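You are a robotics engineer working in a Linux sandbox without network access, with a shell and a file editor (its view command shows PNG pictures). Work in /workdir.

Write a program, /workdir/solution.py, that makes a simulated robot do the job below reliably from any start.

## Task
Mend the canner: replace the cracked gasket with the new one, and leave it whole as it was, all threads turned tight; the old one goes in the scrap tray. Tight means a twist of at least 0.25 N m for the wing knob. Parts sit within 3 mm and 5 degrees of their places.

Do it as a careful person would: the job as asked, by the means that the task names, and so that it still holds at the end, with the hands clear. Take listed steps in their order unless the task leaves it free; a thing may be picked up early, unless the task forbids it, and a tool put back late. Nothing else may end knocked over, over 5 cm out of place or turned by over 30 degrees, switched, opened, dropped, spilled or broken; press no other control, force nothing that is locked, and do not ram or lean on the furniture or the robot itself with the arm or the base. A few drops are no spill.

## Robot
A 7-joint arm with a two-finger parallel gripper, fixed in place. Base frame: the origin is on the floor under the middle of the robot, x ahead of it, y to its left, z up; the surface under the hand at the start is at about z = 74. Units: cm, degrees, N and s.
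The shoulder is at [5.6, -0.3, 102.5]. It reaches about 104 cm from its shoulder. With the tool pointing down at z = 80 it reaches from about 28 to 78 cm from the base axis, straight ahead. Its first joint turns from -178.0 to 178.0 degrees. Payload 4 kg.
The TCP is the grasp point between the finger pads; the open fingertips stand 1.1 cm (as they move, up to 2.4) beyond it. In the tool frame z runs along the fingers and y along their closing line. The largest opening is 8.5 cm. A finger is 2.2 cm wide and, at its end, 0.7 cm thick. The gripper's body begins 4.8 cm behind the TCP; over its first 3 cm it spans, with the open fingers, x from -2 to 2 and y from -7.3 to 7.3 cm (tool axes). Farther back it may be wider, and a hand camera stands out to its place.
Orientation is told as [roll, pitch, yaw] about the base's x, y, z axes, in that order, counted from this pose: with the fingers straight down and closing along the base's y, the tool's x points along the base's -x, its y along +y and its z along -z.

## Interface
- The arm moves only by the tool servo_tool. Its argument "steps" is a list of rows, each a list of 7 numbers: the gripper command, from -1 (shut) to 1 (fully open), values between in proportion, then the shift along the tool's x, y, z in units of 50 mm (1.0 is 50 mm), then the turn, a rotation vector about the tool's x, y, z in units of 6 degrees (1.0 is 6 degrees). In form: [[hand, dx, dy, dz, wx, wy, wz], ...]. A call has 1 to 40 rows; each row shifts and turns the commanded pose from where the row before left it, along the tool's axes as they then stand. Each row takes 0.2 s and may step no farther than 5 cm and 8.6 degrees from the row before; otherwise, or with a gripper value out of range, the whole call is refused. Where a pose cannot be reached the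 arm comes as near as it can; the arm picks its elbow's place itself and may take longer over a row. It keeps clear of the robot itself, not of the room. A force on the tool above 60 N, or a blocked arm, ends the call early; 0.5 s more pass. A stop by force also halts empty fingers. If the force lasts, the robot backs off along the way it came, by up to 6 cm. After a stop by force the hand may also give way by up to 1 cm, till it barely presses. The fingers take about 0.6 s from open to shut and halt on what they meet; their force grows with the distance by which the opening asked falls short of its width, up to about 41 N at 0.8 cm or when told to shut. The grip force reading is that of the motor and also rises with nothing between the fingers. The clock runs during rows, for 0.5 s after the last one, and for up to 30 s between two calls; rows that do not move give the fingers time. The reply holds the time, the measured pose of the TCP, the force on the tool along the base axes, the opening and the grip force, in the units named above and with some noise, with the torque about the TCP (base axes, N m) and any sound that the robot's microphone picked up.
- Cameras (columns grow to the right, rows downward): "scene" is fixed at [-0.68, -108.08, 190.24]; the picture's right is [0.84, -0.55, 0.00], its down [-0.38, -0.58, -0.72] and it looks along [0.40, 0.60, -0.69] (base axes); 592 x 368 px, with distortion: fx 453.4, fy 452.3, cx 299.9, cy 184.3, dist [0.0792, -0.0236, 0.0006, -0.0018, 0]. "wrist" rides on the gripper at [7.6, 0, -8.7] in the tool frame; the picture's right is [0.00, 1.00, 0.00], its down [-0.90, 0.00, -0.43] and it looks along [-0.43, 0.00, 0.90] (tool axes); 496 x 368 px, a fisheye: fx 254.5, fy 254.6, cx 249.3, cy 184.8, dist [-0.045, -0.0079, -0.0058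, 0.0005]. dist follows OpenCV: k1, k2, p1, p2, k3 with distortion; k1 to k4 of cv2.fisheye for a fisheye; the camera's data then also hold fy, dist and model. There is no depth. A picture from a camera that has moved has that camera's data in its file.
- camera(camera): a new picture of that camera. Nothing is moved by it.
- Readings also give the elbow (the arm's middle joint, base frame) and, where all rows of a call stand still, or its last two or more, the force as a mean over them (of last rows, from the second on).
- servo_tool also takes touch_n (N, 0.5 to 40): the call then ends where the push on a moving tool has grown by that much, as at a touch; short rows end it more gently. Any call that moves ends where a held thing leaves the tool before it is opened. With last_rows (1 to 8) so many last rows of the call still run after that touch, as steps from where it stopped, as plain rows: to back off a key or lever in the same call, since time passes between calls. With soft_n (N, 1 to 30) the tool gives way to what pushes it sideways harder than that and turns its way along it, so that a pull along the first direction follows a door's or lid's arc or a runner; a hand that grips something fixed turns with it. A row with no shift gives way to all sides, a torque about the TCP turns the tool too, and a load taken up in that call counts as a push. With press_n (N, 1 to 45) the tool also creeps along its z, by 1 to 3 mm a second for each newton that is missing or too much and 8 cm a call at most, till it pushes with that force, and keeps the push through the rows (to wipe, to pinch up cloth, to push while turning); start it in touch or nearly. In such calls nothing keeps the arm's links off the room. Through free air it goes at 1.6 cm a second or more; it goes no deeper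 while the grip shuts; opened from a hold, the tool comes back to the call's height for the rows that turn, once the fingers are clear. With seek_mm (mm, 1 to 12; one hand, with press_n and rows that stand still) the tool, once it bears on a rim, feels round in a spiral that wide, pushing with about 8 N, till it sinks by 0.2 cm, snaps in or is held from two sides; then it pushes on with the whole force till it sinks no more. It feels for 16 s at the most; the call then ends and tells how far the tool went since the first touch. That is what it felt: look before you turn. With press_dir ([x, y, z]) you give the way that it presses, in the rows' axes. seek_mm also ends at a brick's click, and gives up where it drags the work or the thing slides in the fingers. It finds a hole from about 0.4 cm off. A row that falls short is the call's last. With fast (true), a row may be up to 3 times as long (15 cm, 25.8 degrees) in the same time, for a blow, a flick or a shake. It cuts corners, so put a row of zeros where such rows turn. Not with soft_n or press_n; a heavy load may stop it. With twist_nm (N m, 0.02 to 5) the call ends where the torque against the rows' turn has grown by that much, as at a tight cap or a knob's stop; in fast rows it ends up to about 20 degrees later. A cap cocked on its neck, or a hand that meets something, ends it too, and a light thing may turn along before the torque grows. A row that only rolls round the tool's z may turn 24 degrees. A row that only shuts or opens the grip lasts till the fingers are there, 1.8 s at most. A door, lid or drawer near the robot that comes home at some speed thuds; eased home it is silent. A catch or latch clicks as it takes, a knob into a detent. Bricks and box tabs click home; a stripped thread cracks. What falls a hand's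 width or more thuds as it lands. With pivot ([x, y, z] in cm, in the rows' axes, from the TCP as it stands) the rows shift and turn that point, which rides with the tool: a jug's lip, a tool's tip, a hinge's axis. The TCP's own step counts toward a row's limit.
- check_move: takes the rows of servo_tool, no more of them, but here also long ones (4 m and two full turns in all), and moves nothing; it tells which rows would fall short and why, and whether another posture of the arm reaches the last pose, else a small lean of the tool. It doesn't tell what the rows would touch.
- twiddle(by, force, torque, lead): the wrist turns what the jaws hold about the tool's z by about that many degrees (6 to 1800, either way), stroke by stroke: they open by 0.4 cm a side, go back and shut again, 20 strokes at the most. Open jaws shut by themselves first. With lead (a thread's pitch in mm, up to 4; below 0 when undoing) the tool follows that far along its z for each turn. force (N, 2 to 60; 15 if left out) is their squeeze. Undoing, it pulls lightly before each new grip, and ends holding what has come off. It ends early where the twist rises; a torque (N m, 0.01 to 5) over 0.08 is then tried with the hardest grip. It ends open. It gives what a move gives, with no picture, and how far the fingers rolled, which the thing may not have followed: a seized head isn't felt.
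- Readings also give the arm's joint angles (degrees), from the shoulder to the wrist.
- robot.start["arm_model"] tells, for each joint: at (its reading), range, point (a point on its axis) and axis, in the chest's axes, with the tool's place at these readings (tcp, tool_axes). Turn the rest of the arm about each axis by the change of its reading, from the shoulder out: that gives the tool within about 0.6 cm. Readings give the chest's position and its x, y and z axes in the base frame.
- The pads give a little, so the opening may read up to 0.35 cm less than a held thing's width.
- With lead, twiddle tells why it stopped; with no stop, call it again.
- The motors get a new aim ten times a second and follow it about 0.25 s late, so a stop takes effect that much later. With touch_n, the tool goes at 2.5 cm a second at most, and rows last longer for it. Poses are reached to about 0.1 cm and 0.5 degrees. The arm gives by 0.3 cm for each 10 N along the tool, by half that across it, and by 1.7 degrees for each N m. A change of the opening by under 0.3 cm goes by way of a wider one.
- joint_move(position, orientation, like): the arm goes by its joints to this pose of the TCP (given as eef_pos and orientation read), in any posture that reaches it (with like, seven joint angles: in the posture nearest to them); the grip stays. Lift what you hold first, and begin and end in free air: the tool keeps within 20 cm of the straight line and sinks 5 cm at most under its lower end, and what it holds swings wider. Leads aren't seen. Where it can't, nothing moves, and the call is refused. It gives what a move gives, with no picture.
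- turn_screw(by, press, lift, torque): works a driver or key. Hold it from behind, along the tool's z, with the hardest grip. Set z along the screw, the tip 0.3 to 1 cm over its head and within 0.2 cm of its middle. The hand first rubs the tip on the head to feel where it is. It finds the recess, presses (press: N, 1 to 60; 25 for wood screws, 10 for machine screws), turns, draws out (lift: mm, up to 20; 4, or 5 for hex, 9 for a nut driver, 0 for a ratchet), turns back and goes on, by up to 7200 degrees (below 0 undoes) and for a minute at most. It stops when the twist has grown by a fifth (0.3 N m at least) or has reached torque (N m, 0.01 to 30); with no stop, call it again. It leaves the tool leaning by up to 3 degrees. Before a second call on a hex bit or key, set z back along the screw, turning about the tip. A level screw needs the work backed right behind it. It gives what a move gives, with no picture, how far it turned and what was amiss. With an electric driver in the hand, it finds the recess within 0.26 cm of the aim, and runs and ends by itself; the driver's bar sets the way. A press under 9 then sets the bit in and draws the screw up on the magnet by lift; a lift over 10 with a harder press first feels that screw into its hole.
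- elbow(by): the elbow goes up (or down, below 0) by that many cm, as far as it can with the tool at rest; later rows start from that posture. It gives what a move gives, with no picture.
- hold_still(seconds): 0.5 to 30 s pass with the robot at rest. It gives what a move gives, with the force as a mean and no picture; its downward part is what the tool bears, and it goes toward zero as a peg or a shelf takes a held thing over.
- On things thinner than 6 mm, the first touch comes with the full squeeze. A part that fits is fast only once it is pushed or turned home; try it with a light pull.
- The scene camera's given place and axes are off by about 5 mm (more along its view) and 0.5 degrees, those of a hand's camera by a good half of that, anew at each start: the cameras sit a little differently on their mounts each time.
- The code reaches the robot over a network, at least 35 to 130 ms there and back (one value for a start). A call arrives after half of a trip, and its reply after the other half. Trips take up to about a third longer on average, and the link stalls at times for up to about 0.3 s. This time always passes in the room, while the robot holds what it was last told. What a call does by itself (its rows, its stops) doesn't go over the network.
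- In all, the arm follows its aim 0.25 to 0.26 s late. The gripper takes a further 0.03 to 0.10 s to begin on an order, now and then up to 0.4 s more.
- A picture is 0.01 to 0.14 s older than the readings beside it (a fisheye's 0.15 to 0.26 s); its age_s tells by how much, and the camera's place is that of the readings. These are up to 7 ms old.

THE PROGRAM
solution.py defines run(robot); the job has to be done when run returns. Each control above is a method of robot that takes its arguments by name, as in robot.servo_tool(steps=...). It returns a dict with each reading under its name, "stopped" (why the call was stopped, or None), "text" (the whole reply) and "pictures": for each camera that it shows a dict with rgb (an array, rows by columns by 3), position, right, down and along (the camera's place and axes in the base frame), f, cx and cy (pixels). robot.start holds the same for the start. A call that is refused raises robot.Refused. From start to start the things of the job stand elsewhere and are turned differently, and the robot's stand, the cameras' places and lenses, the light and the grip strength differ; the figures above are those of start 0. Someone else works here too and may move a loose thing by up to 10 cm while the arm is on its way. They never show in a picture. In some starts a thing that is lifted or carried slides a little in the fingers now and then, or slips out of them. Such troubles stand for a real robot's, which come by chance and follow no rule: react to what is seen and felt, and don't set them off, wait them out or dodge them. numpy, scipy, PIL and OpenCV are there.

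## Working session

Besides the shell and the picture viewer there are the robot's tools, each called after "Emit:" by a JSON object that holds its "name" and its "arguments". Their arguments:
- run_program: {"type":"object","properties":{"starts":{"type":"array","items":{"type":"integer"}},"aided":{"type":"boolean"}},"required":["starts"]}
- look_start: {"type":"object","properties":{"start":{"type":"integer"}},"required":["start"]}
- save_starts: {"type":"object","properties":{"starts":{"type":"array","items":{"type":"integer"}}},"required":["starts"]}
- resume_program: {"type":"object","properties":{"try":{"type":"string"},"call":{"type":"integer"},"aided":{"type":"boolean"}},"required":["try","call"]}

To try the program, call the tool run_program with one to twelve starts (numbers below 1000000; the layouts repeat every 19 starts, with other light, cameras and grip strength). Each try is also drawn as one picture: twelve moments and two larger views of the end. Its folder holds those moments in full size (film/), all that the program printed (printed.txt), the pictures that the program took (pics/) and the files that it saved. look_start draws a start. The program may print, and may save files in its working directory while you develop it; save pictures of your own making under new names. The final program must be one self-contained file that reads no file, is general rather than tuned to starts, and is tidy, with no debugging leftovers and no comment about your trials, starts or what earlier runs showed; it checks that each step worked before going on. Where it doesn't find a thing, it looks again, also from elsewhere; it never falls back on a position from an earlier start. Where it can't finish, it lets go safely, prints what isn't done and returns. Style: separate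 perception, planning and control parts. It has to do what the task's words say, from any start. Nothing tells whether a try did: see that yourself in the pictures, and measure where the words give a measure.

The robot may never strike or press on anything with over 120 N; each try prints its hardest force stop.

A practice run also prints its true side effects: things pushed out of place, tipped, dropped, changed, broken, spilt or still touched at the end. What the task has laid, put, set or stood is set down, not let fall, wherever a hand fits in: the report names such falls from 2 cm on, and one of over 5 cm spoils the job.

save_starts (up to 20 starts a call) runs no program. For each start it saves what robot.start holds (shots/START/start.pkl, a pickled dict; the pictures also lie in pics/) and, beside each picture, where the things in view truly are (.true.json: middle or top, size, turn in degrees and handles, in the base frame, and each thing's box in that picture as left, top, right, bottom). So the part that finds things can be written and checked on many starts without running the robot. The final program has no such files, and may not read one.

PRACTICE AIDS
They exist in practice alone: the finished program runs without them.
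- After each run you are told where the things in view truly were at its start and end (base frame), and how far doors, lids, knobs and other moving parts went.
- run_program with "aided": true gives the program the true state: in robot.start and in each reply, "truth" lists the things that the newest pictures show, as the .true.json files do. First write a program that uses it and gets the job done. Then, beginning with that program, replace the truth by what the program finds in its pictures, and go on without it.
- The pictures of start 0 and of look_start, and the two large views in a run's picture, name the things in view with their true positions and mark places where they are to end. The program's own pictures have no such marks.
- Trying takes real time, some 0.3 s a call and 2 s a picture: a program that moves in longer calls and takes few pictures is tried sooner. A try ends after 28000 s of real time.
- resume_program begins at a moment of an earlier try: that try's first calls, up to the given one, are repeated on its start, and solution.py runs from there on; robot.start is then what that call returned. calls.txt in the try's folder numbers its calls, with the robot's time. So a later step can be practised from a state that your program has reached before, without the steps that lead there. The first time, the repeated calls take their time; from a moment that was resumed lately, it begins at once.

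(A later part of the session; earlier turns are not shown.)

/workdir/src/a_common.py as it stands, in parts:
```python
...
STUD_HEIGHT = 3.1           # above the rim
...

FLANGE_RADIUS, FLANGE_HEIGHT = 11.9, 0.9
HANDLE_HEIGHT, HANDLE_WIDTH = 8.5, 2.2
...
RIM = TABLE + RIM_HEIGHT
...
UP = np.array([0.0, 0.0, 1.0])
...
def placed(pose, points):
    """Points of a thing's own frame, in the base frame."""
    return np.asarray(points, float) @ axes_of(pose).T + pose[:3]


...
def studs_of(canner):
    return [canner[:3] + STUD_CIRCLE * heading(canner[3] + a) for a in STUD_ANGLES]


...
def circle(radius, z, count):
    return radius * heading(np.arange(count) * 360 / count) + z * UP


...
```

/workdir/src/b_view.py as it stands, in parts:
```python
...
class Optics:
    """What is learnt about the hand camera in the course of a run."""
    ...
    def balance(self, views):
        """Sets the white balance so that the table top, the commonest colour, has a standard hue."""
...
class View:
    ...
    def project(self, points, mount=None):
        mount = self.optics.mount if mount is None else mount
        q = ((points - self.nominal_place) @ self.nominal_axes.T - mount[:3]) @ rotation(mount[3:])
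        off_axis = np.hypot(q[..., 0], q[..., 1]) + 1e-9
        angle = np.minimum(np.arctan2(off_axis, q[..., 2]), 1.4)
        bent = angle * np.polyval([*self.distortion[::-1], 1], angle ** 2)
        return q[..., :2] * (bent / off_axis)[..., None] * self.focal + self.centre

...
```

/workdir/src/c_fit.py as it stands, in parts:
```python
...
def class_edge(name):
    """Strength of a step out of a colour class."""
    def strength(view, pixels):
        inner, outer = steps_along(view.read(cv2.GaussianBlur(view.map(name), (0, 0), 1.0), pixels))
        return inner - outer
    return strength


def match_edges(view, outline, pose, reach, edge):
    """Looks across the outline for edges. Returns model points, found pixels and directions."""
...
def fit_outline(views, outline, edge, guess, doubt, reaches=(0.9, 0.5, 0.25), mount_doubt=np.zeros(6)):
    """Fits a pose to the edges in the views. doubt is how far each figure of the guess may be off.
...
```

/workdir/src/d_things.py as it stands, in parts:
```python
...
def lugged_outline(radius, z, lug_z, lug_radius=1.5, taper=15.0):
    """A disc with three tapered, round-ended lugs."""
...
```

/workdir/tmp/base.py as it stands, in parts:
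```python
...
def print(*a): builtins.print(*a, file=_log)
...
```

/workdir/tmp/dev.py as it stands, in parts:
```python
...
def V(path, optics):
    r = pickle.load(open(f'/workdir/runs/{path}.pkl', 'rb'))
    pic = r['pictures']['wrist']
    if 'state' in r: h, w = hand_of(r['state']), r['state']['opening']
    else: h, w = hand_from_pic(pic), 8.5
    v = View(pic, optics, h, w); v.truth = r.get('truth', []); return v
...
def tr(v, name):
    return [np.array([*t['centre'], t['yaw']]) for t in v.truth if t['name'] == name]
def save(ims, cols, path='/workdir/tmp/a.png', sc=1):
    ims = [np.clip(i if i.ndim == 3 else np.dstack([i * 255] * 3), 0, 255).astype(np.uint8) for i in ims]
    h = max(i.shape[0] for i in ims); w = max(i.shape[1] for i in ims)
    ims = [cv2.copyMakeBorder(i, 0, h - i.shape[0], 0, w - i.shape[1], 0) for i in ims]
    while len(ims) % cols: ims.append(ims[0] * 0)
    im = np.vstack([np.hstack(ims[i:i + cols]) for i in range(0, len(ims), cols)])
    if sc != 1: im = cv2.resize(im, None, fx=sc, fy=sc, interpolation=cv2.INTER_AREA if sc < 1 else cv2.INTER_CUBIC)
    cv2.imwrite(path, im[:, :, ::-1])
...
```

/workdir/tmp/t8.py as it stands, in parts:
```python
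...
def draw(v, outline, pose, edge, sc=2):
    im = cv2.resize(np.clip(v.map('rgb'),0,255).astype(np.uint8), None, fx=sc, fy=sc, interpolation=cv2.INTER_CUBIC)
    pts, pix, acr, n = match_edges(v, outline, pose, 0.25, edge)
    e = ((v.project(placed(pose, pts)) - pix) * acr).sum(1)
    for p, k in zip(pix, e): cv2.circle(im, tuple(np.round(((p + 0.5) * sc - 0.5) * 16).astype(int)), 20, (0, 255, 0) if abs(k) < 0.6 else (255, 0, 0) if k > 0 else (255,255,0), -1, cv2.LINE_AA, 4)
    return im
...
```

View /workdir/tmp/a.png

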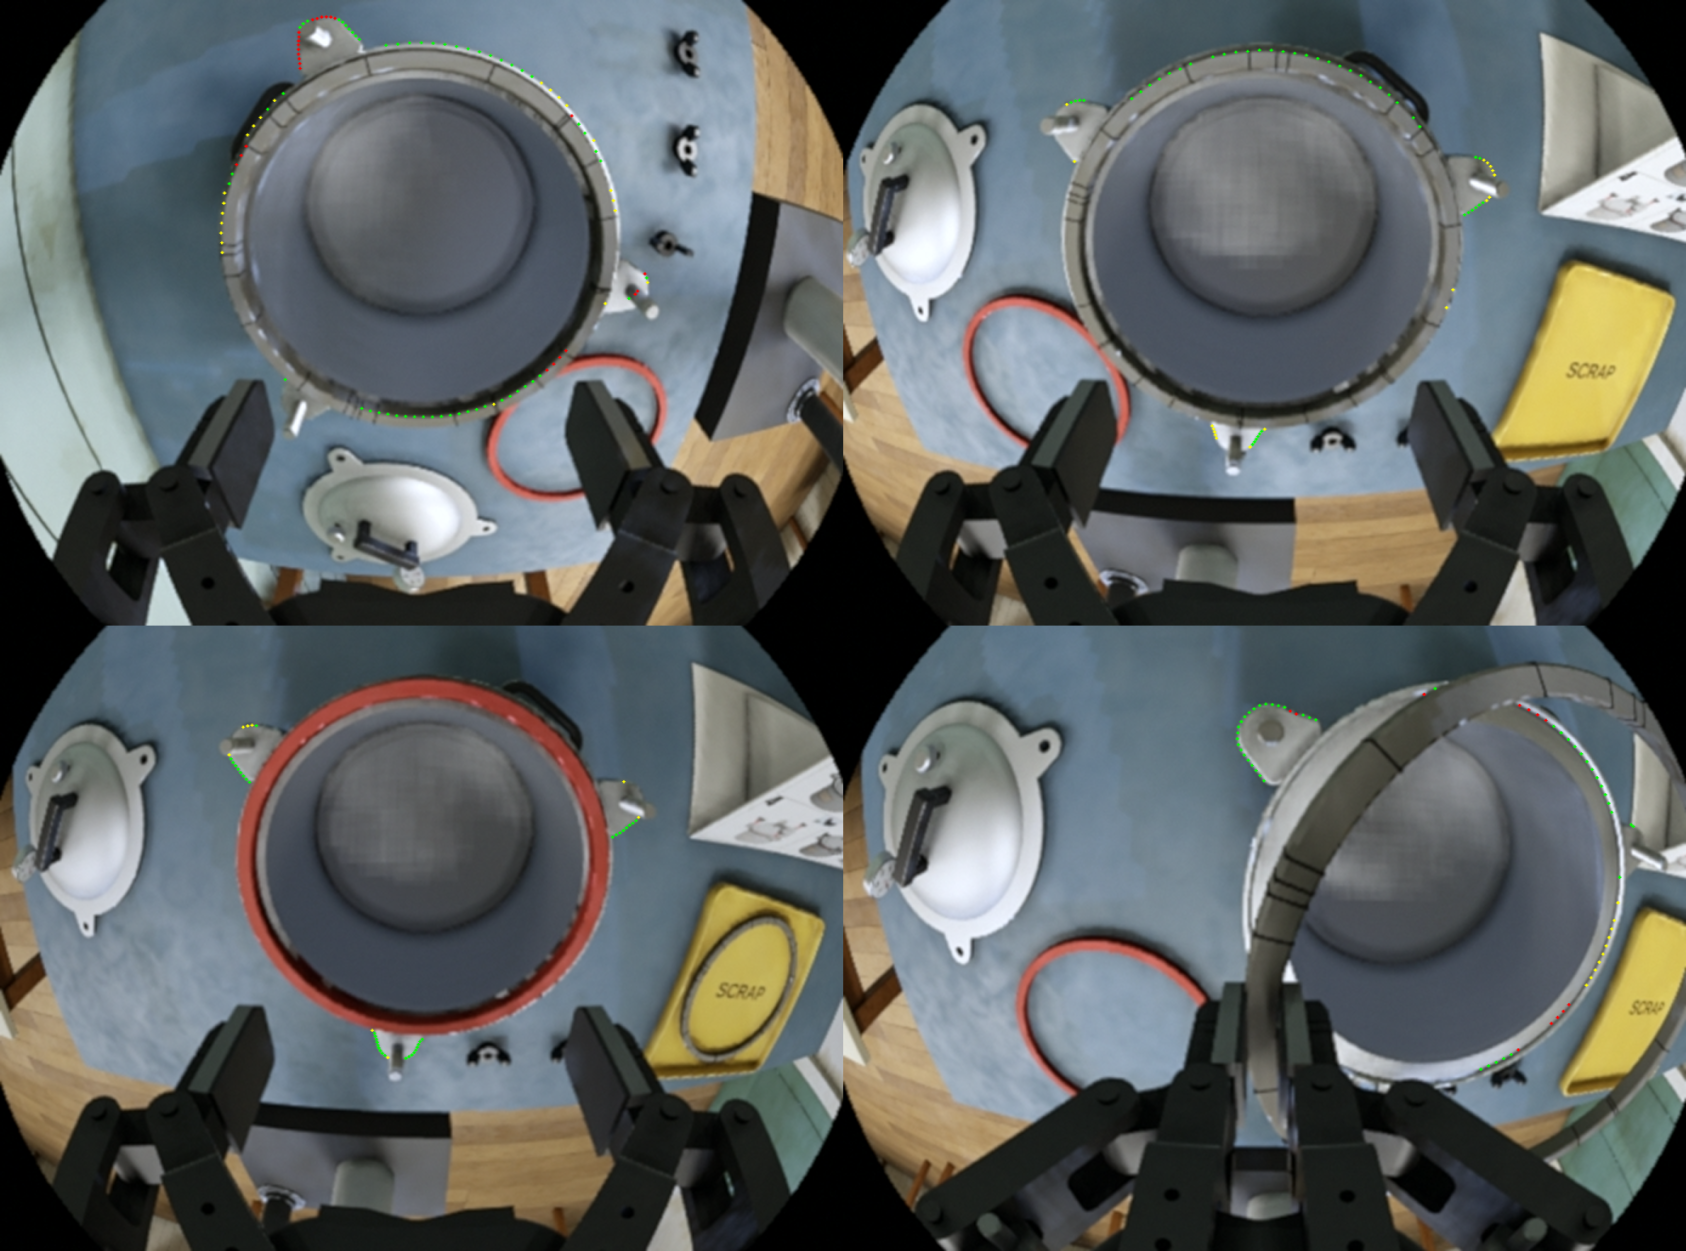

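```bash
cd /workdir; sed -i 's/FLANGE_RADIUS, FLANGE_HEIGHT = 11.9, 0.9/FLANGE_RADIUS, FLANGE_HEIGHT = 11.8, 0.9/' src/a_common.py; cd tmp; cat > t10.py <<'E'
from dev import *
o = Optics(); o.balance([V('008_start22/s1', o), V('008_start22/s2', o)])
o.mount = np.array([0.12, 0.18, 0.34, -0.06, 0.2, -0.12])
pot = np.array([57.72, -8.7, RIM, 322, 0, 0])
ims = []
for n, k in [('013_start3/g0', 0), ('013_start3/g2', 0), ('013_start3/n3', 0), ('013_start3/n5', 0), ('012_start3/o0', 2), ('012_start3/o1', 0),('012_start3/o1', 1), ('012_start3/o2', 1), ('012_start3/o2', 2), ('013_start3/m2', 0),('013_start3/m2', 2), ('012_start3/k1e', 1)]:
    v = V(n, o); s = studs_of(pot)[k]; c = v.project(s[None])[0]; h = 45; sc = 4
    M = np.array([[sc, 0, -(c[0] - h) * sc], [0, sc, -(c[1] - h) * sc]]); im = cv2.warpAffine(np.clip(v.map('rgb'),0,255).astype(np.uint8), M, (2 * h * sc, 2 * h * sc), flags=cv2.INTER_CUBIC)
    ol = lugged_outline(11.6, 0, 0)
    for dz, col in ((-1.3, (0, 255, 0)),):
        for p in v.project(placed(pot, ol.points[-75:] + dz * UP)): cv2.circle(im, tuple(np.round(M @ [*p, 1]).astype(int)), 1, col, -1)
    for p in v.project(s + circle(0.4, STUD_HEIGHT, 12)): cv2.circle(im, tuple(np.round(M @ [*p, 1]).astype(int)), 1, (255, 0, 0), -1)
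    for p in v.project(placed(pot, circle(11.6, 0, 200))): cv2.circle(im, tuple(np.round(M @ [*p, 1]).astype(int)), 1, (255, 255, 0), -1)
    ims.append(im)
save(ims, 4)
E
python3 t10.py
```

```text
(no output)
```

View /workdir/tmp/a.png

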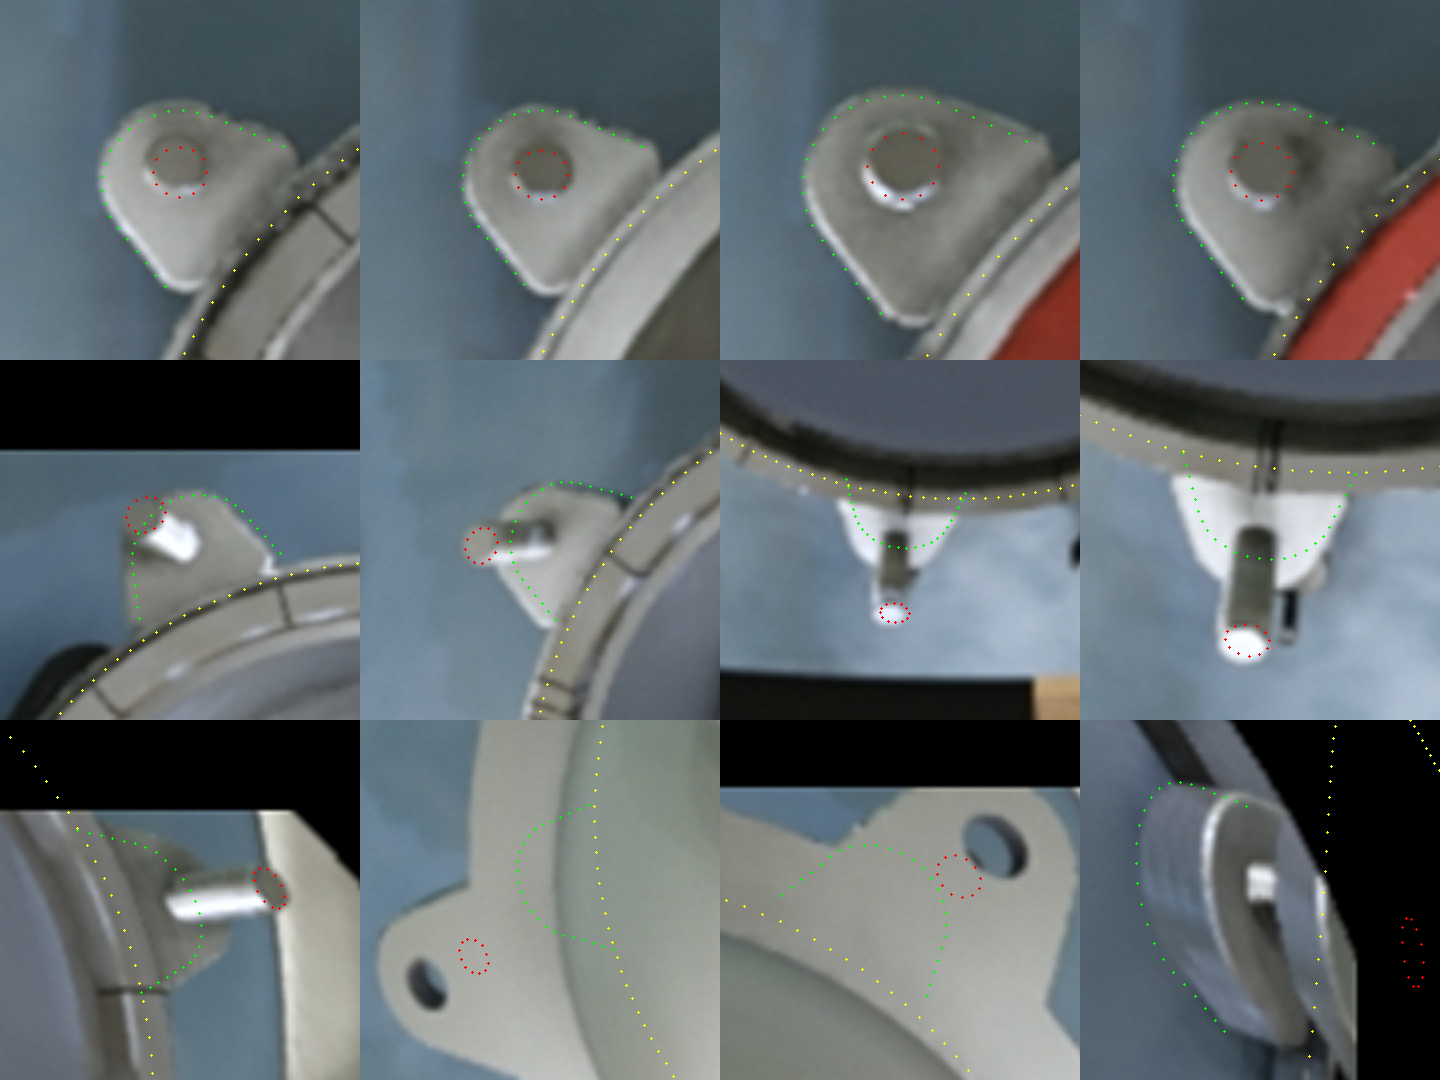

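```bash
cd /workdir/tmp; cat > t10.py <<'E'
from dev import *
from t8 import draw
from scipy.optimize import least_squares
o = Optics(); o.balance([V('008_start22/s1', o), V('008_start22/s2', o)])
o.mount = np.array([0.12, 0.18, 0.34, -0.06, 0.2, -0.12])
pot = np.array([57.72, -8.7, RIM, 322, 0, 0])
names = ['012_start3/o0', '012_start3/o1', '012_start3/o2', '013_start3/n6', '013_start3/g0', '013_start3/g2', '013_start3/n3', '013_start3/n5']
vs = [V(n, o) for n in names]
def model(z, r, t):
    ol = lugged_outline(11.8, z, z, r, t); return Outline(ol.points[-75:], ol.normals[-75:], None)
x = np.array([-0.2, 1.5, 15, 0, 0, 0.])
for it in range(3):
    ol = model(*x[:3]); p = pot.copy(); p[[0, 1, 3]] += x[3:]; data = []
    for v in vs:
        pts, pix, acr, n = match_edges(v, ol, p, 0.3, metal_edge)
        data.append((v, np.array([np.argmin(np.linalg.norm(ol.points - q, axis=1)) for q in pts], int), pix, acr))
    def res(x):
        P = model(*x[:3]).points; p = pot.copy(); p[[0, 1, 3]] += x[3:]
        return np.concatenate([((v.project(placed(p, P[i])) - pix) * acr).sum(1) for v, i, pix, acr in data])
    r = least_squares(res, x, loss='cauchy', f_scale=0.5); x = r.x; print(x, np.median(abs(r.fun)), len(r.fun))
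ol = model(*x[:3])
for n, v in zip(names, vs):
    f = fit_outline([v], ol, metal_edge, pot + [0.2, -0.2, 0, 1, 0, 0], [1, 1, 0, 3, 0, 0]); print(n, f.pose, round(f.support,2), f.spread)
print('ring')
for n in ['013_start3/n0', '013_start3/n1', '013_start3/n2', '013_start3/n3', '013_start3/n4', '013_start3/n5', '013_start3/n6', '012_start3/l4', '012_start3/o1']:
    v = V(n, o); t = tr(v, 'gasket')[0]; g = np.array([t[0] + 0.3, t[1] - 0.3, t[2] - 0.6, 0, 0, 0])
    for d in ([1, 1, 0, 0, 0, 0], [1, 1, 0.5, 0, 3, 3]):
        f = fit_outline([v], RING_OUTLINE, class_edge('red'), g, d); print(n, t[:3]-[0,0,.6], f.pose, round(f.support,2), f.spread)
v = V('013_start3/n6', o); f = fit_outline([v], RING_OUTLINE, class_edge('red'), np.array([57.7, -8.6, RIM, 0, 0, 0]), [1, 1, 0, 0, 0, 0])
ims = [draw(v, RING_OUTLINE, f.pose, class_edge('red')), draw(v, ol, pot, metal_edge)]
v = V('013_start3/n3', o); f = fit_outline([v], RING_OUTLINE, class_edge('red'), np.array([57.7, -8.6, 91.2, 0, 0, 0]), [1, 1, .5, 0, 3, 3])
ims += [draw(v, RING_OUTLINE, f.pose, class_edge('red')), draw(vs[1], ol, pot, metal_edge)]
save(ims, 2, sc=0.85)
E
python3 t10.py
```

```text
[-0.03  1.39 17.51  0.04  0.04 -0.14] 0.3117447426339782 344
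[-0.01  1.37 17.64  0.04  0.05 -0.16] 0.31000393331752363 342
[-0.01  1.37 17.69  0.04  0.05 -0.16] 0.3027847864555761 341
012_start3/o0 [ 57.79  -8.66  87.5  321.88   0.     0.  ] 0.88 [0.03 0.03 0.   0.11 0.   0.  ]
012_start3/o1 [ 57.76  -8.6   87.5  321.75   0.     0.  ] 0.86 [0.03 0.02 0.   0.1  0.   0.  ]
012_start3/o2 [ 57.73  -8.65  87.5  321.78   0.     0.  ] 0.83 [0.03 0.02 0.   0.1  0.   0.  ]
013_start3/n6 [ 57.76  -8.68  87.5  321.92   0.     0.  ] 0.78 [0.03 0.03 0.   0.11 0.   0.  ]
013_start3/g0 [ 57.84  -8.56  87.5  321.77   0.     0.  ] 0.82 [0.03 0.04 0.   0.17 0.   0.  ]
013_start3/g2 [ 57.77  -8.66  87.5  321.94   0.     0.  ] 0.82 [0.03 0.04 0.   0.17 0.   0.  ]
013_start3/n3 [ 57.75  -8.65  87.5  321.78   0.     0.  ] 0.97 [0.05 0.05 0.   0.29 0.   0.  ]
013_start3/n5 [ 57.73  -8.7   87.5  321.89   0.     0.  ] 0.68 [0.05 0.04 0.   0.25 0.   0.  ]
ring
013_start3/n0 [38.9 17.  74. ] [39.01 17.03 74.    0.    0.    0.  ] 0.9 [0.02 0.01 0.   0.   0.   0.  ]
013_start3/n0 [38.9 17.  74. ] [39.08 17.05 74.2   0.    1.    0.15] 0.96 [0.02 0.02 0.04 0.   0.26 0.24]
013_start3/n1 [38.9 17.2 74. ] [39.02 17.16 74.    0.    0.    0.  ] 0.83 [0.02 0.02 0.   0.   0.   0.  ]
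013_start3/n1 [38.9 17.2 74. ] [39.01 17.21 74.17  0.    0.35  0.38] 0.87 [0.02 0.03 0.04 0.   0.31 0.29]
013_start3/n2 [39.  17.2 77.4] [39.16 17.12 77.4   0.    0.    0.  ] 0.84 [0.02 0.02 0.   0.   0.   0.  ]
013_start3/n2 [39.  17.2 77.4] [39.14 17.14 77.51  0.   -0.23  0.14] 0.95 [0.01 0.02 0.03 0.   0.26 0.31]
013_start3/n3 [57.7 -8.6 91.2] [57.83 -8.67 91.2   0.    0.    0.  ] 0.76 [0.02 0.02 0.   0.   0.   0.  ]
013_start3/n3 [57.7 -8.6 91.2] [57.83 -8.67 91.29  0.   -0.63 -0.26] 0.76 [0.02 0.03 0.05 0.   0.41 0.36]
013_start3/n4 [57.7 -8.7 88.2] [57.78 -8.66 88.2   0.    0.    0.  ] 0.93 [0.02 0.02 0.   0.   0.   0.  ]
013_start3/n4 [57.7 -8.7 88.2] [57.78 -8.63 88.26  0.    0.21  0.03] 0.94 [0.02 0.03 0.04 0.   0.3  0.27]
013_start3/n5 [57.7 -8.6 87.5] [57.79 -8.57 87.5   0.    0.    0.  ] 0.95 [0.02 0.01 0.   0.   0.   0.  ]
013_start3/n5 [57.7 -8.6 87.5] [57.8  -8.58 87.52  0.    0.06  0.27] 0.95 [0.02 0.02 0.04 0.   0.28 0.21]
013_start3/n6 [57.7 -8.6 87.5] [57.86 -8.62 87.5   0.    0.    0.  ] 0.96 [0.01 0.01 0.   0.   0.   0.  ]
013_start3/n6 [57.7 -8.6 87.5] [57.88 -8.66 87.46  0.    0.56  0.38] 0.95 [0.03 0.03 0.03 0.   0.46 0.47]
012_start3/l4 [38.9 17.  74. ] [38.88 16.88 74.    0.    0.    0.  ] 0.98 [0.03 0.03 0.   0.   0.   0.  ]
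012_start3/l4 [38.9 17.  74. ] [38.66 16.75 73.75  0.   -0.68  0.49] 1.0 [0.18 0.14 0.2  0.   0.43 0.34]
012_start3/o1 [38.9 17.  74. ] [39.04 17.15 74.    0.    0.    0.  ] 0.91 [0.03 0.04 0.   0.   0.   0.  ]
012_start3/o1 [38.9 17.  74. ] [38.89 17.37 73.75  0.    0.31  0.6 ] 0.91 [0.11 0.18 0.24 0.   0.55 0.5 ]
```

View /workdir/tmp/a.png

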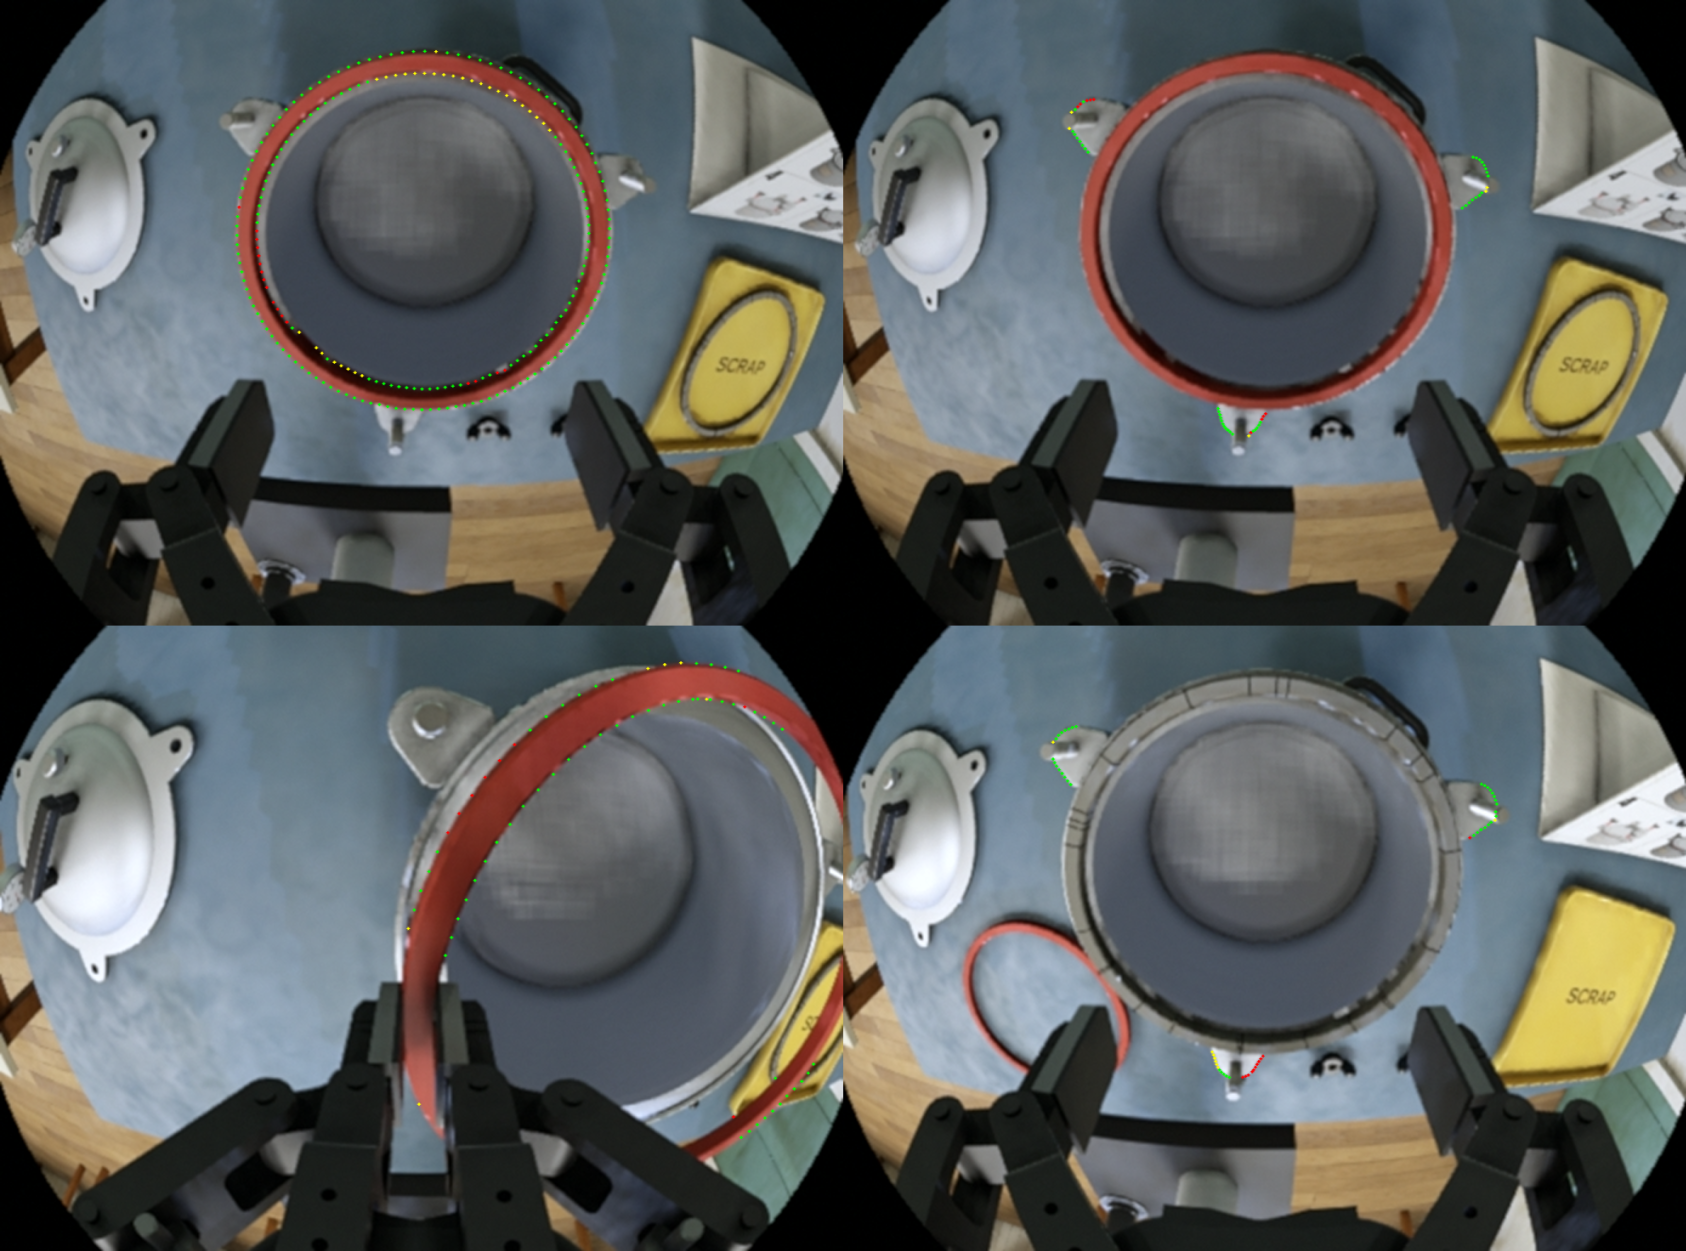

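```bash
cd /workdir; ls; ls src tmp runs; cat src/a_common.py
```

```text
pics
runs
shots
solution.py
src
start0
tmp
runs:
002_start0
003_start5
004_start0
005_start0
006_start0
007_start0
008_start20
008_start21
008_start22
008_start23
008_start25
008_start27
008_start29
008_start30
008_start32
008_start34
008_start35
008_start37
009_start3
010_start3
011_start3
012_start3
013_start3
014_start3
015_start3
016_start5

src:
a_common.py
b_view.py
c_fit.py
d_things.py

tmp:
a.png
b.png
base.py
cam.py
dev.py
m0.png
m1.png
m2.png
m3.png
mont.py
show.py
t1.py
t10.py
t2.py
t3.py
t4.py
t5.py
t6.py
t7.py
t8.py
t9.py
"""Replaces the cracked gasket of a pressure canner.

The canner is drawn within reach by its handle, the three wing knobs are run off,
the lid is set aside and the gaskets are exchanged. Then it is all put together
again, tightened by feel, and the canner is slid back to where it stood.

Lengths are in cm and angles in degrees. A pose is [x, y, z, yaw, lean_x, lean_y]
in the base frame: a turn about z, followed by a lean given as a rotation vector.
"""
import itertools
from collections import namedtuple

import cv2
import numpy as np
from scipy.spatial.transform import Rotation

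# =============================================================================
# Dimensions and geometry
# =============================================================================

TABLE = 74.0

RIM_HEIGHT = 13.5           # the pot's rim above the table
POT_RADIUS = 11.6
POT_LUG_DROP = 0.8          # the pot's lugs below its rim
STUD_CIRCLE = 13.4
STUD_ANGLES = (90, 210, 330)  # counted from the lid's handle
STUD_HEIGHT = 3.1           # above the rim
CANNER_RADIUS = 15.0        # over the lugs

RING_INNER, RING_OUTER, RING_HEIGHT = 10.3, 11.3, 1.2
RING_RADIUS = (RING_INNER + RING_OUTER) / 2

FLANGE_RADIUS, FLANGE_HEIGHT = 11.8, 0.9
HANDLE_HEIGHT, HANDLE_WIDTH = 8.5, 2.2

HUB_RADIUS, HUB_HEIGHT = 1.2, 1.2
WING_REACH, KNOB_HEIGHT = 2.5, 2.8
PITCH = 0.15

TRAY_HALF, TRAY_FLOOR, TRAY_HEIGHT = 13.5, 0.4, 2.2

RIM = TABLE + RIM_HEIGHT
LID_SEAT = RIM + RING_HEIGHT
KNOB_SEAT = LID_SEAT + FLANGE_HEIGHT

UP = np.array([0.0, 0.0, 1.0])
TOOL_DOWN = np.diag([-1.0, 1.0, -1.0])


class Trouble(Exception):
    """A step of the job can't be brought to its end."""


def wrap(angle, period=360):
    return (angle + period / 2) % period - period / 2


def heading(angle):
    """Level unit vectors at the given angles."""
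    a = np.radians(angle)
    return np.stack([np.cos(a), np.sin(a), np.zeros_like(a)], -1)


def bearing(vector):
    return np.degrees(np.arctan2(vector[..., 1], vector[..., 0]))


def gap(a, b):
    """Level distance between points or poses."""
    return np.linalg.norm(np.asarray(a)[..., :2] - np.asarray(b)[..., :2], axis=-1)


def pose_at(place, z, yaw=0.0):
    return np.array([place[0], place[1], z, yaw, 0.0, 0.0])


def raised(pose, dz):
    return pose + np.array([0, 0, dz, 0, 0, 0])


def rotation(vector):
    return cv2.Rodrigues(np.radians(np.asarray(vector, float)))[0]


def axes_of(pose):
    return rotation([pose[4], pose[5], 0]) @ rotation([0, 0, pose[3]])


def pose_of(position, axes, yaw_near):
    yaw = np.degrees(np.arctan2(axes[1, 0] - axes[0, 1], axes[0, 0] + axes[1, 1]))
    lean = Rotation.from_matrix(axes @ rotation([0, 0, -yaw])).as_rotvec(degrees=True)
    return np.array([*position, yaw_near + wrap(yaw - yaw_near), lean[0], lean[1]])


def placed(pose, points):
    """Points of a thing's own frame, in the base frame."""
    return np.asarray(points, float) @ axes_of(pose).T + pose[:3]


def carried(thing, hand_before, hand_after):
    """The pose of a thing that has moved along with the hand."""
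    turn = axes_of(hand_after) @ axes_of(hand_before).T
    position = hand_after[:3] + turn @ (thing[:3] - hand_before[:3])
    return pose_of(position, turn @ axes_of(thing), thing[3] + hand_after[3] - hand_before[3])


def studs_of(canner):
    return [canner[:3] + STUD_CIRCLE * heading(canner[3] + a) for a in STUD_ANGLES]


def box(xs, ys, zs):
    return np.array(list(itertools.product(xs, ys, zs)), float)


def circle(radius, z, count):
    return radius * heading(np.arange(count) * 360 / count) + z * UP


def fingertip_depth(opening):
    """How far the fingertips stand beyond the TCP."""
    return 2.37 - 1.27 * (opening / 8.5) ** 2
```

```bash
cd /workdir; cat src/b_view.py
```

```text
# =============================================================================
# Perception: pictures
# =============================================================================

def ramp(value, low, high):
    return np.clip((value - low) / (high - low), 0, 1).astype(np.float32)


def finger_shapes(opening):
    """Convex pieces, in the tool frame, that enclose the gripper."""
    half, tip = opening / 2, fingertip_depth(opening)
    shapes = [box((-3, 3), (-4, 4), (-9, -5.5))]
    for side in (-1, 1):
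        pad = box((-1.3, 1.3), (half - 0.1, half + 1.0), (tip + 0.2, tip - 4))
        joint = box((-1.6, 1.6), (half - 0.1, half + 2.9), (tip - 3.9, tip - 5.5))
        root = box((-2.1, 2.1), (0.6, half / 2 + 5.8), (-6.5,))
        shapes += [np.vstack(parts) * [1, side, 1] for parts in ((pad, joint[joint[:, 1] < half]), (joint, root))]
    return shapes


class Optics:
    """What is learnt about the hand camera in the course of a run."""

    def __init__(self):
        self.mount = np.zeros(6)                # shift and turn from the nominal place
        self.gains = np.ones(3, np.float32)     # white balance

    def balance(self, views):
        """Sets the white balance so that the table top, the commonest colour, has a standard hue."""
        spots = box(np.arange(30, 60), np.arange(-30, 30), (TABLE,))
        colours = np.vstack([v.sample(v.raw, spots)[v.shows(spots)] for v in views]) + 6
        hue = np.log(colours[:, [0, 2]] / colours[:, [1]])
        typical = np.median(hue, axis=0)
        typical = np.median(hue[np.abs(hue - typical).max(axis=1) < 0.12], axis=0)
        red, blue = np.exp(np.array([-0.15, 0.10]) - typical)
        self.gains = np.array([red, 1, blue], np.float32)


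class View:
    """One picture of the hand camera, with the means to relate it to the base frame."""

    def __init__(self, picture, optics, hand, opening):
        self.optics, self.hand, self.opening = optics, hand, opening
        self.raw = np.asarray(picture["rgb"], np.float32)
        self.nominal_place = np.array(picture["position"], float)
        axes = np.array([picture["right"], picture["down"], picture["along"]], float)
        self.nominal_axes = Rotation.from_matrix(axes).as_matrix()
        self.focal = np.array([picture["f"], picture.get("fy", picture["f"])])
        self.centre = np.array([picture["cx"], picture["cy"]])
        self.distortion = np.array(picture["dist"], float)[:4]
        self.clear = self._clear_pixels()
        self._maps = {}

    @property
    def place(self):
        return self.nominal_place + self.optics.mount[:3] @ self.nominal_axes

    def project(self, points, mount=None):
        mount = self.optics.mount if mount is None else mount
        q = ((points - self.nominal_place) @ self.nominal_axes.T - mount[:3]) @ rotation(mount[3:])
        off_axis = np.hypot(q[..., 0], q[..., 1]) + 1e-9
        angle = np.minimum(np.arctan2(off_axis, q[..., 2]), 1.4)
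        bent = angle * np.polyval([*self.distortion[::-1], 1], angle ** 2)
        return q[..., :2] * (bent / off_axis)[..., None] * self.focal + self.centre

    def silhouette(self, shapes, corner=(0, 0), size=None):
        """Mask of convex shapes, given in the base frame, within a window of the picture."""
        mask = np.zeros(size or self.raw.shape[:2], np.uint8)
        for shape in shapes:
            pixels = np.round((self.project(shape) - corner) * 16).astype(np.int32)
            cv2.fillConvexPoly(mask, cv2.convexHull(pixels), 1, shift=4)
        return mask

    def _clear_pixels(self):
        """The pixels that show the room rather than the gripper or the lens's dark corners."""
        rows, columns = np.indices(self.raw.shape[:2])
        lit = np.hypot(columns - self.centre[0], rows - self.centre[1]) < 0.97 * self.focal[0]
        lit[:2] = lit[-2:] = lit[:, :2] = lit[:, -2:] = False
        fingers = self.silhouette([placed(self.hand, s @ TOOL_DOWN) for s in finger_shapes(self.opening)])
        return (lit & (cv2.dilate(fingers, np.ones((7, 7), np.uint8)) == 0)).astype(np.float32)

    @staticmethod
    def read(image, pixels):
        grid = pixels.astype(np.float32).reshape(-1, pixels.shape[-2], 2)
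        values = cv2.remap(image, grid, None, cv2.INTER_LINEAR)
        return values.reshape(pixels.shape[:-1] + image.shape[2:])

    def sample(self, image, points):
        return self.read(image, self.project(points))

    def shows(self, points):
        return self.sample(self.clear, points) > 0.99

    def map(self, name):
        """The balanced colours, or how well each pixel fits a class of colour (0 to 1)."""
        if not self._maps:
            rgb = self.raw * self.optics.gains
            soft = cv2.GaussianBlur(rgb, (0, 0), 0.8)
            r, g, b = np.log(soft + 6).transpose(2, 0, 1)
            light = soft.mean(axis=2)
            usual = np.clip(np.median(light[self.clear > 0]), 70, 130)
            dark = ramp(light / usual, 0.62, 0.38)
            red = ramp(r - g, 0.12, 0.45) * ramp(g - b, 0.42, 0.27)
            yellow = ramp(g - b, 0.35, 0.65) * ramp(r - g, 0.36, 0.26)
            blue = ramp(b - r, 0.06, 0.16) * ramp(light / usual, 0.2, 0.3)
            grey = (1 - blue) * ramp(r - b, 0.45, 0.25)
            self._maps = dict(rgb=rgb, dark=dark, red=red, yellow=yellow, blue=blue, grey=grey,
                              metal=grey * (1 - dark), knob=np.maximum(grey, ramp(light / usual, 0.42, 0.3)))
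        return self._maps[name]


def grid_of(x_range, y_range, cell):
    """The points of a level raster, indexed [x, y]."""
    return np.stack(np.meshgrid(np.arange(*x_range, cell), np.arange(*y_range, cell), 0.0, indexing="ij"), -1)[:, :, 0]


def top_view(views, name, grid, z):
    """A colour class as it lies in a level plane, from -1 to 1, and 0 where no view shows it."""
    points = grid + z * UP
    seen = np.array([v.sample(v.clear, points) for v in views])
    values = np.array([v.sample(v.map(name), points) for v in views])
    return ((2 * values - 1) * seen).sum(axis=0) / np.maximum(seen.sum(axis=0), 1)
```

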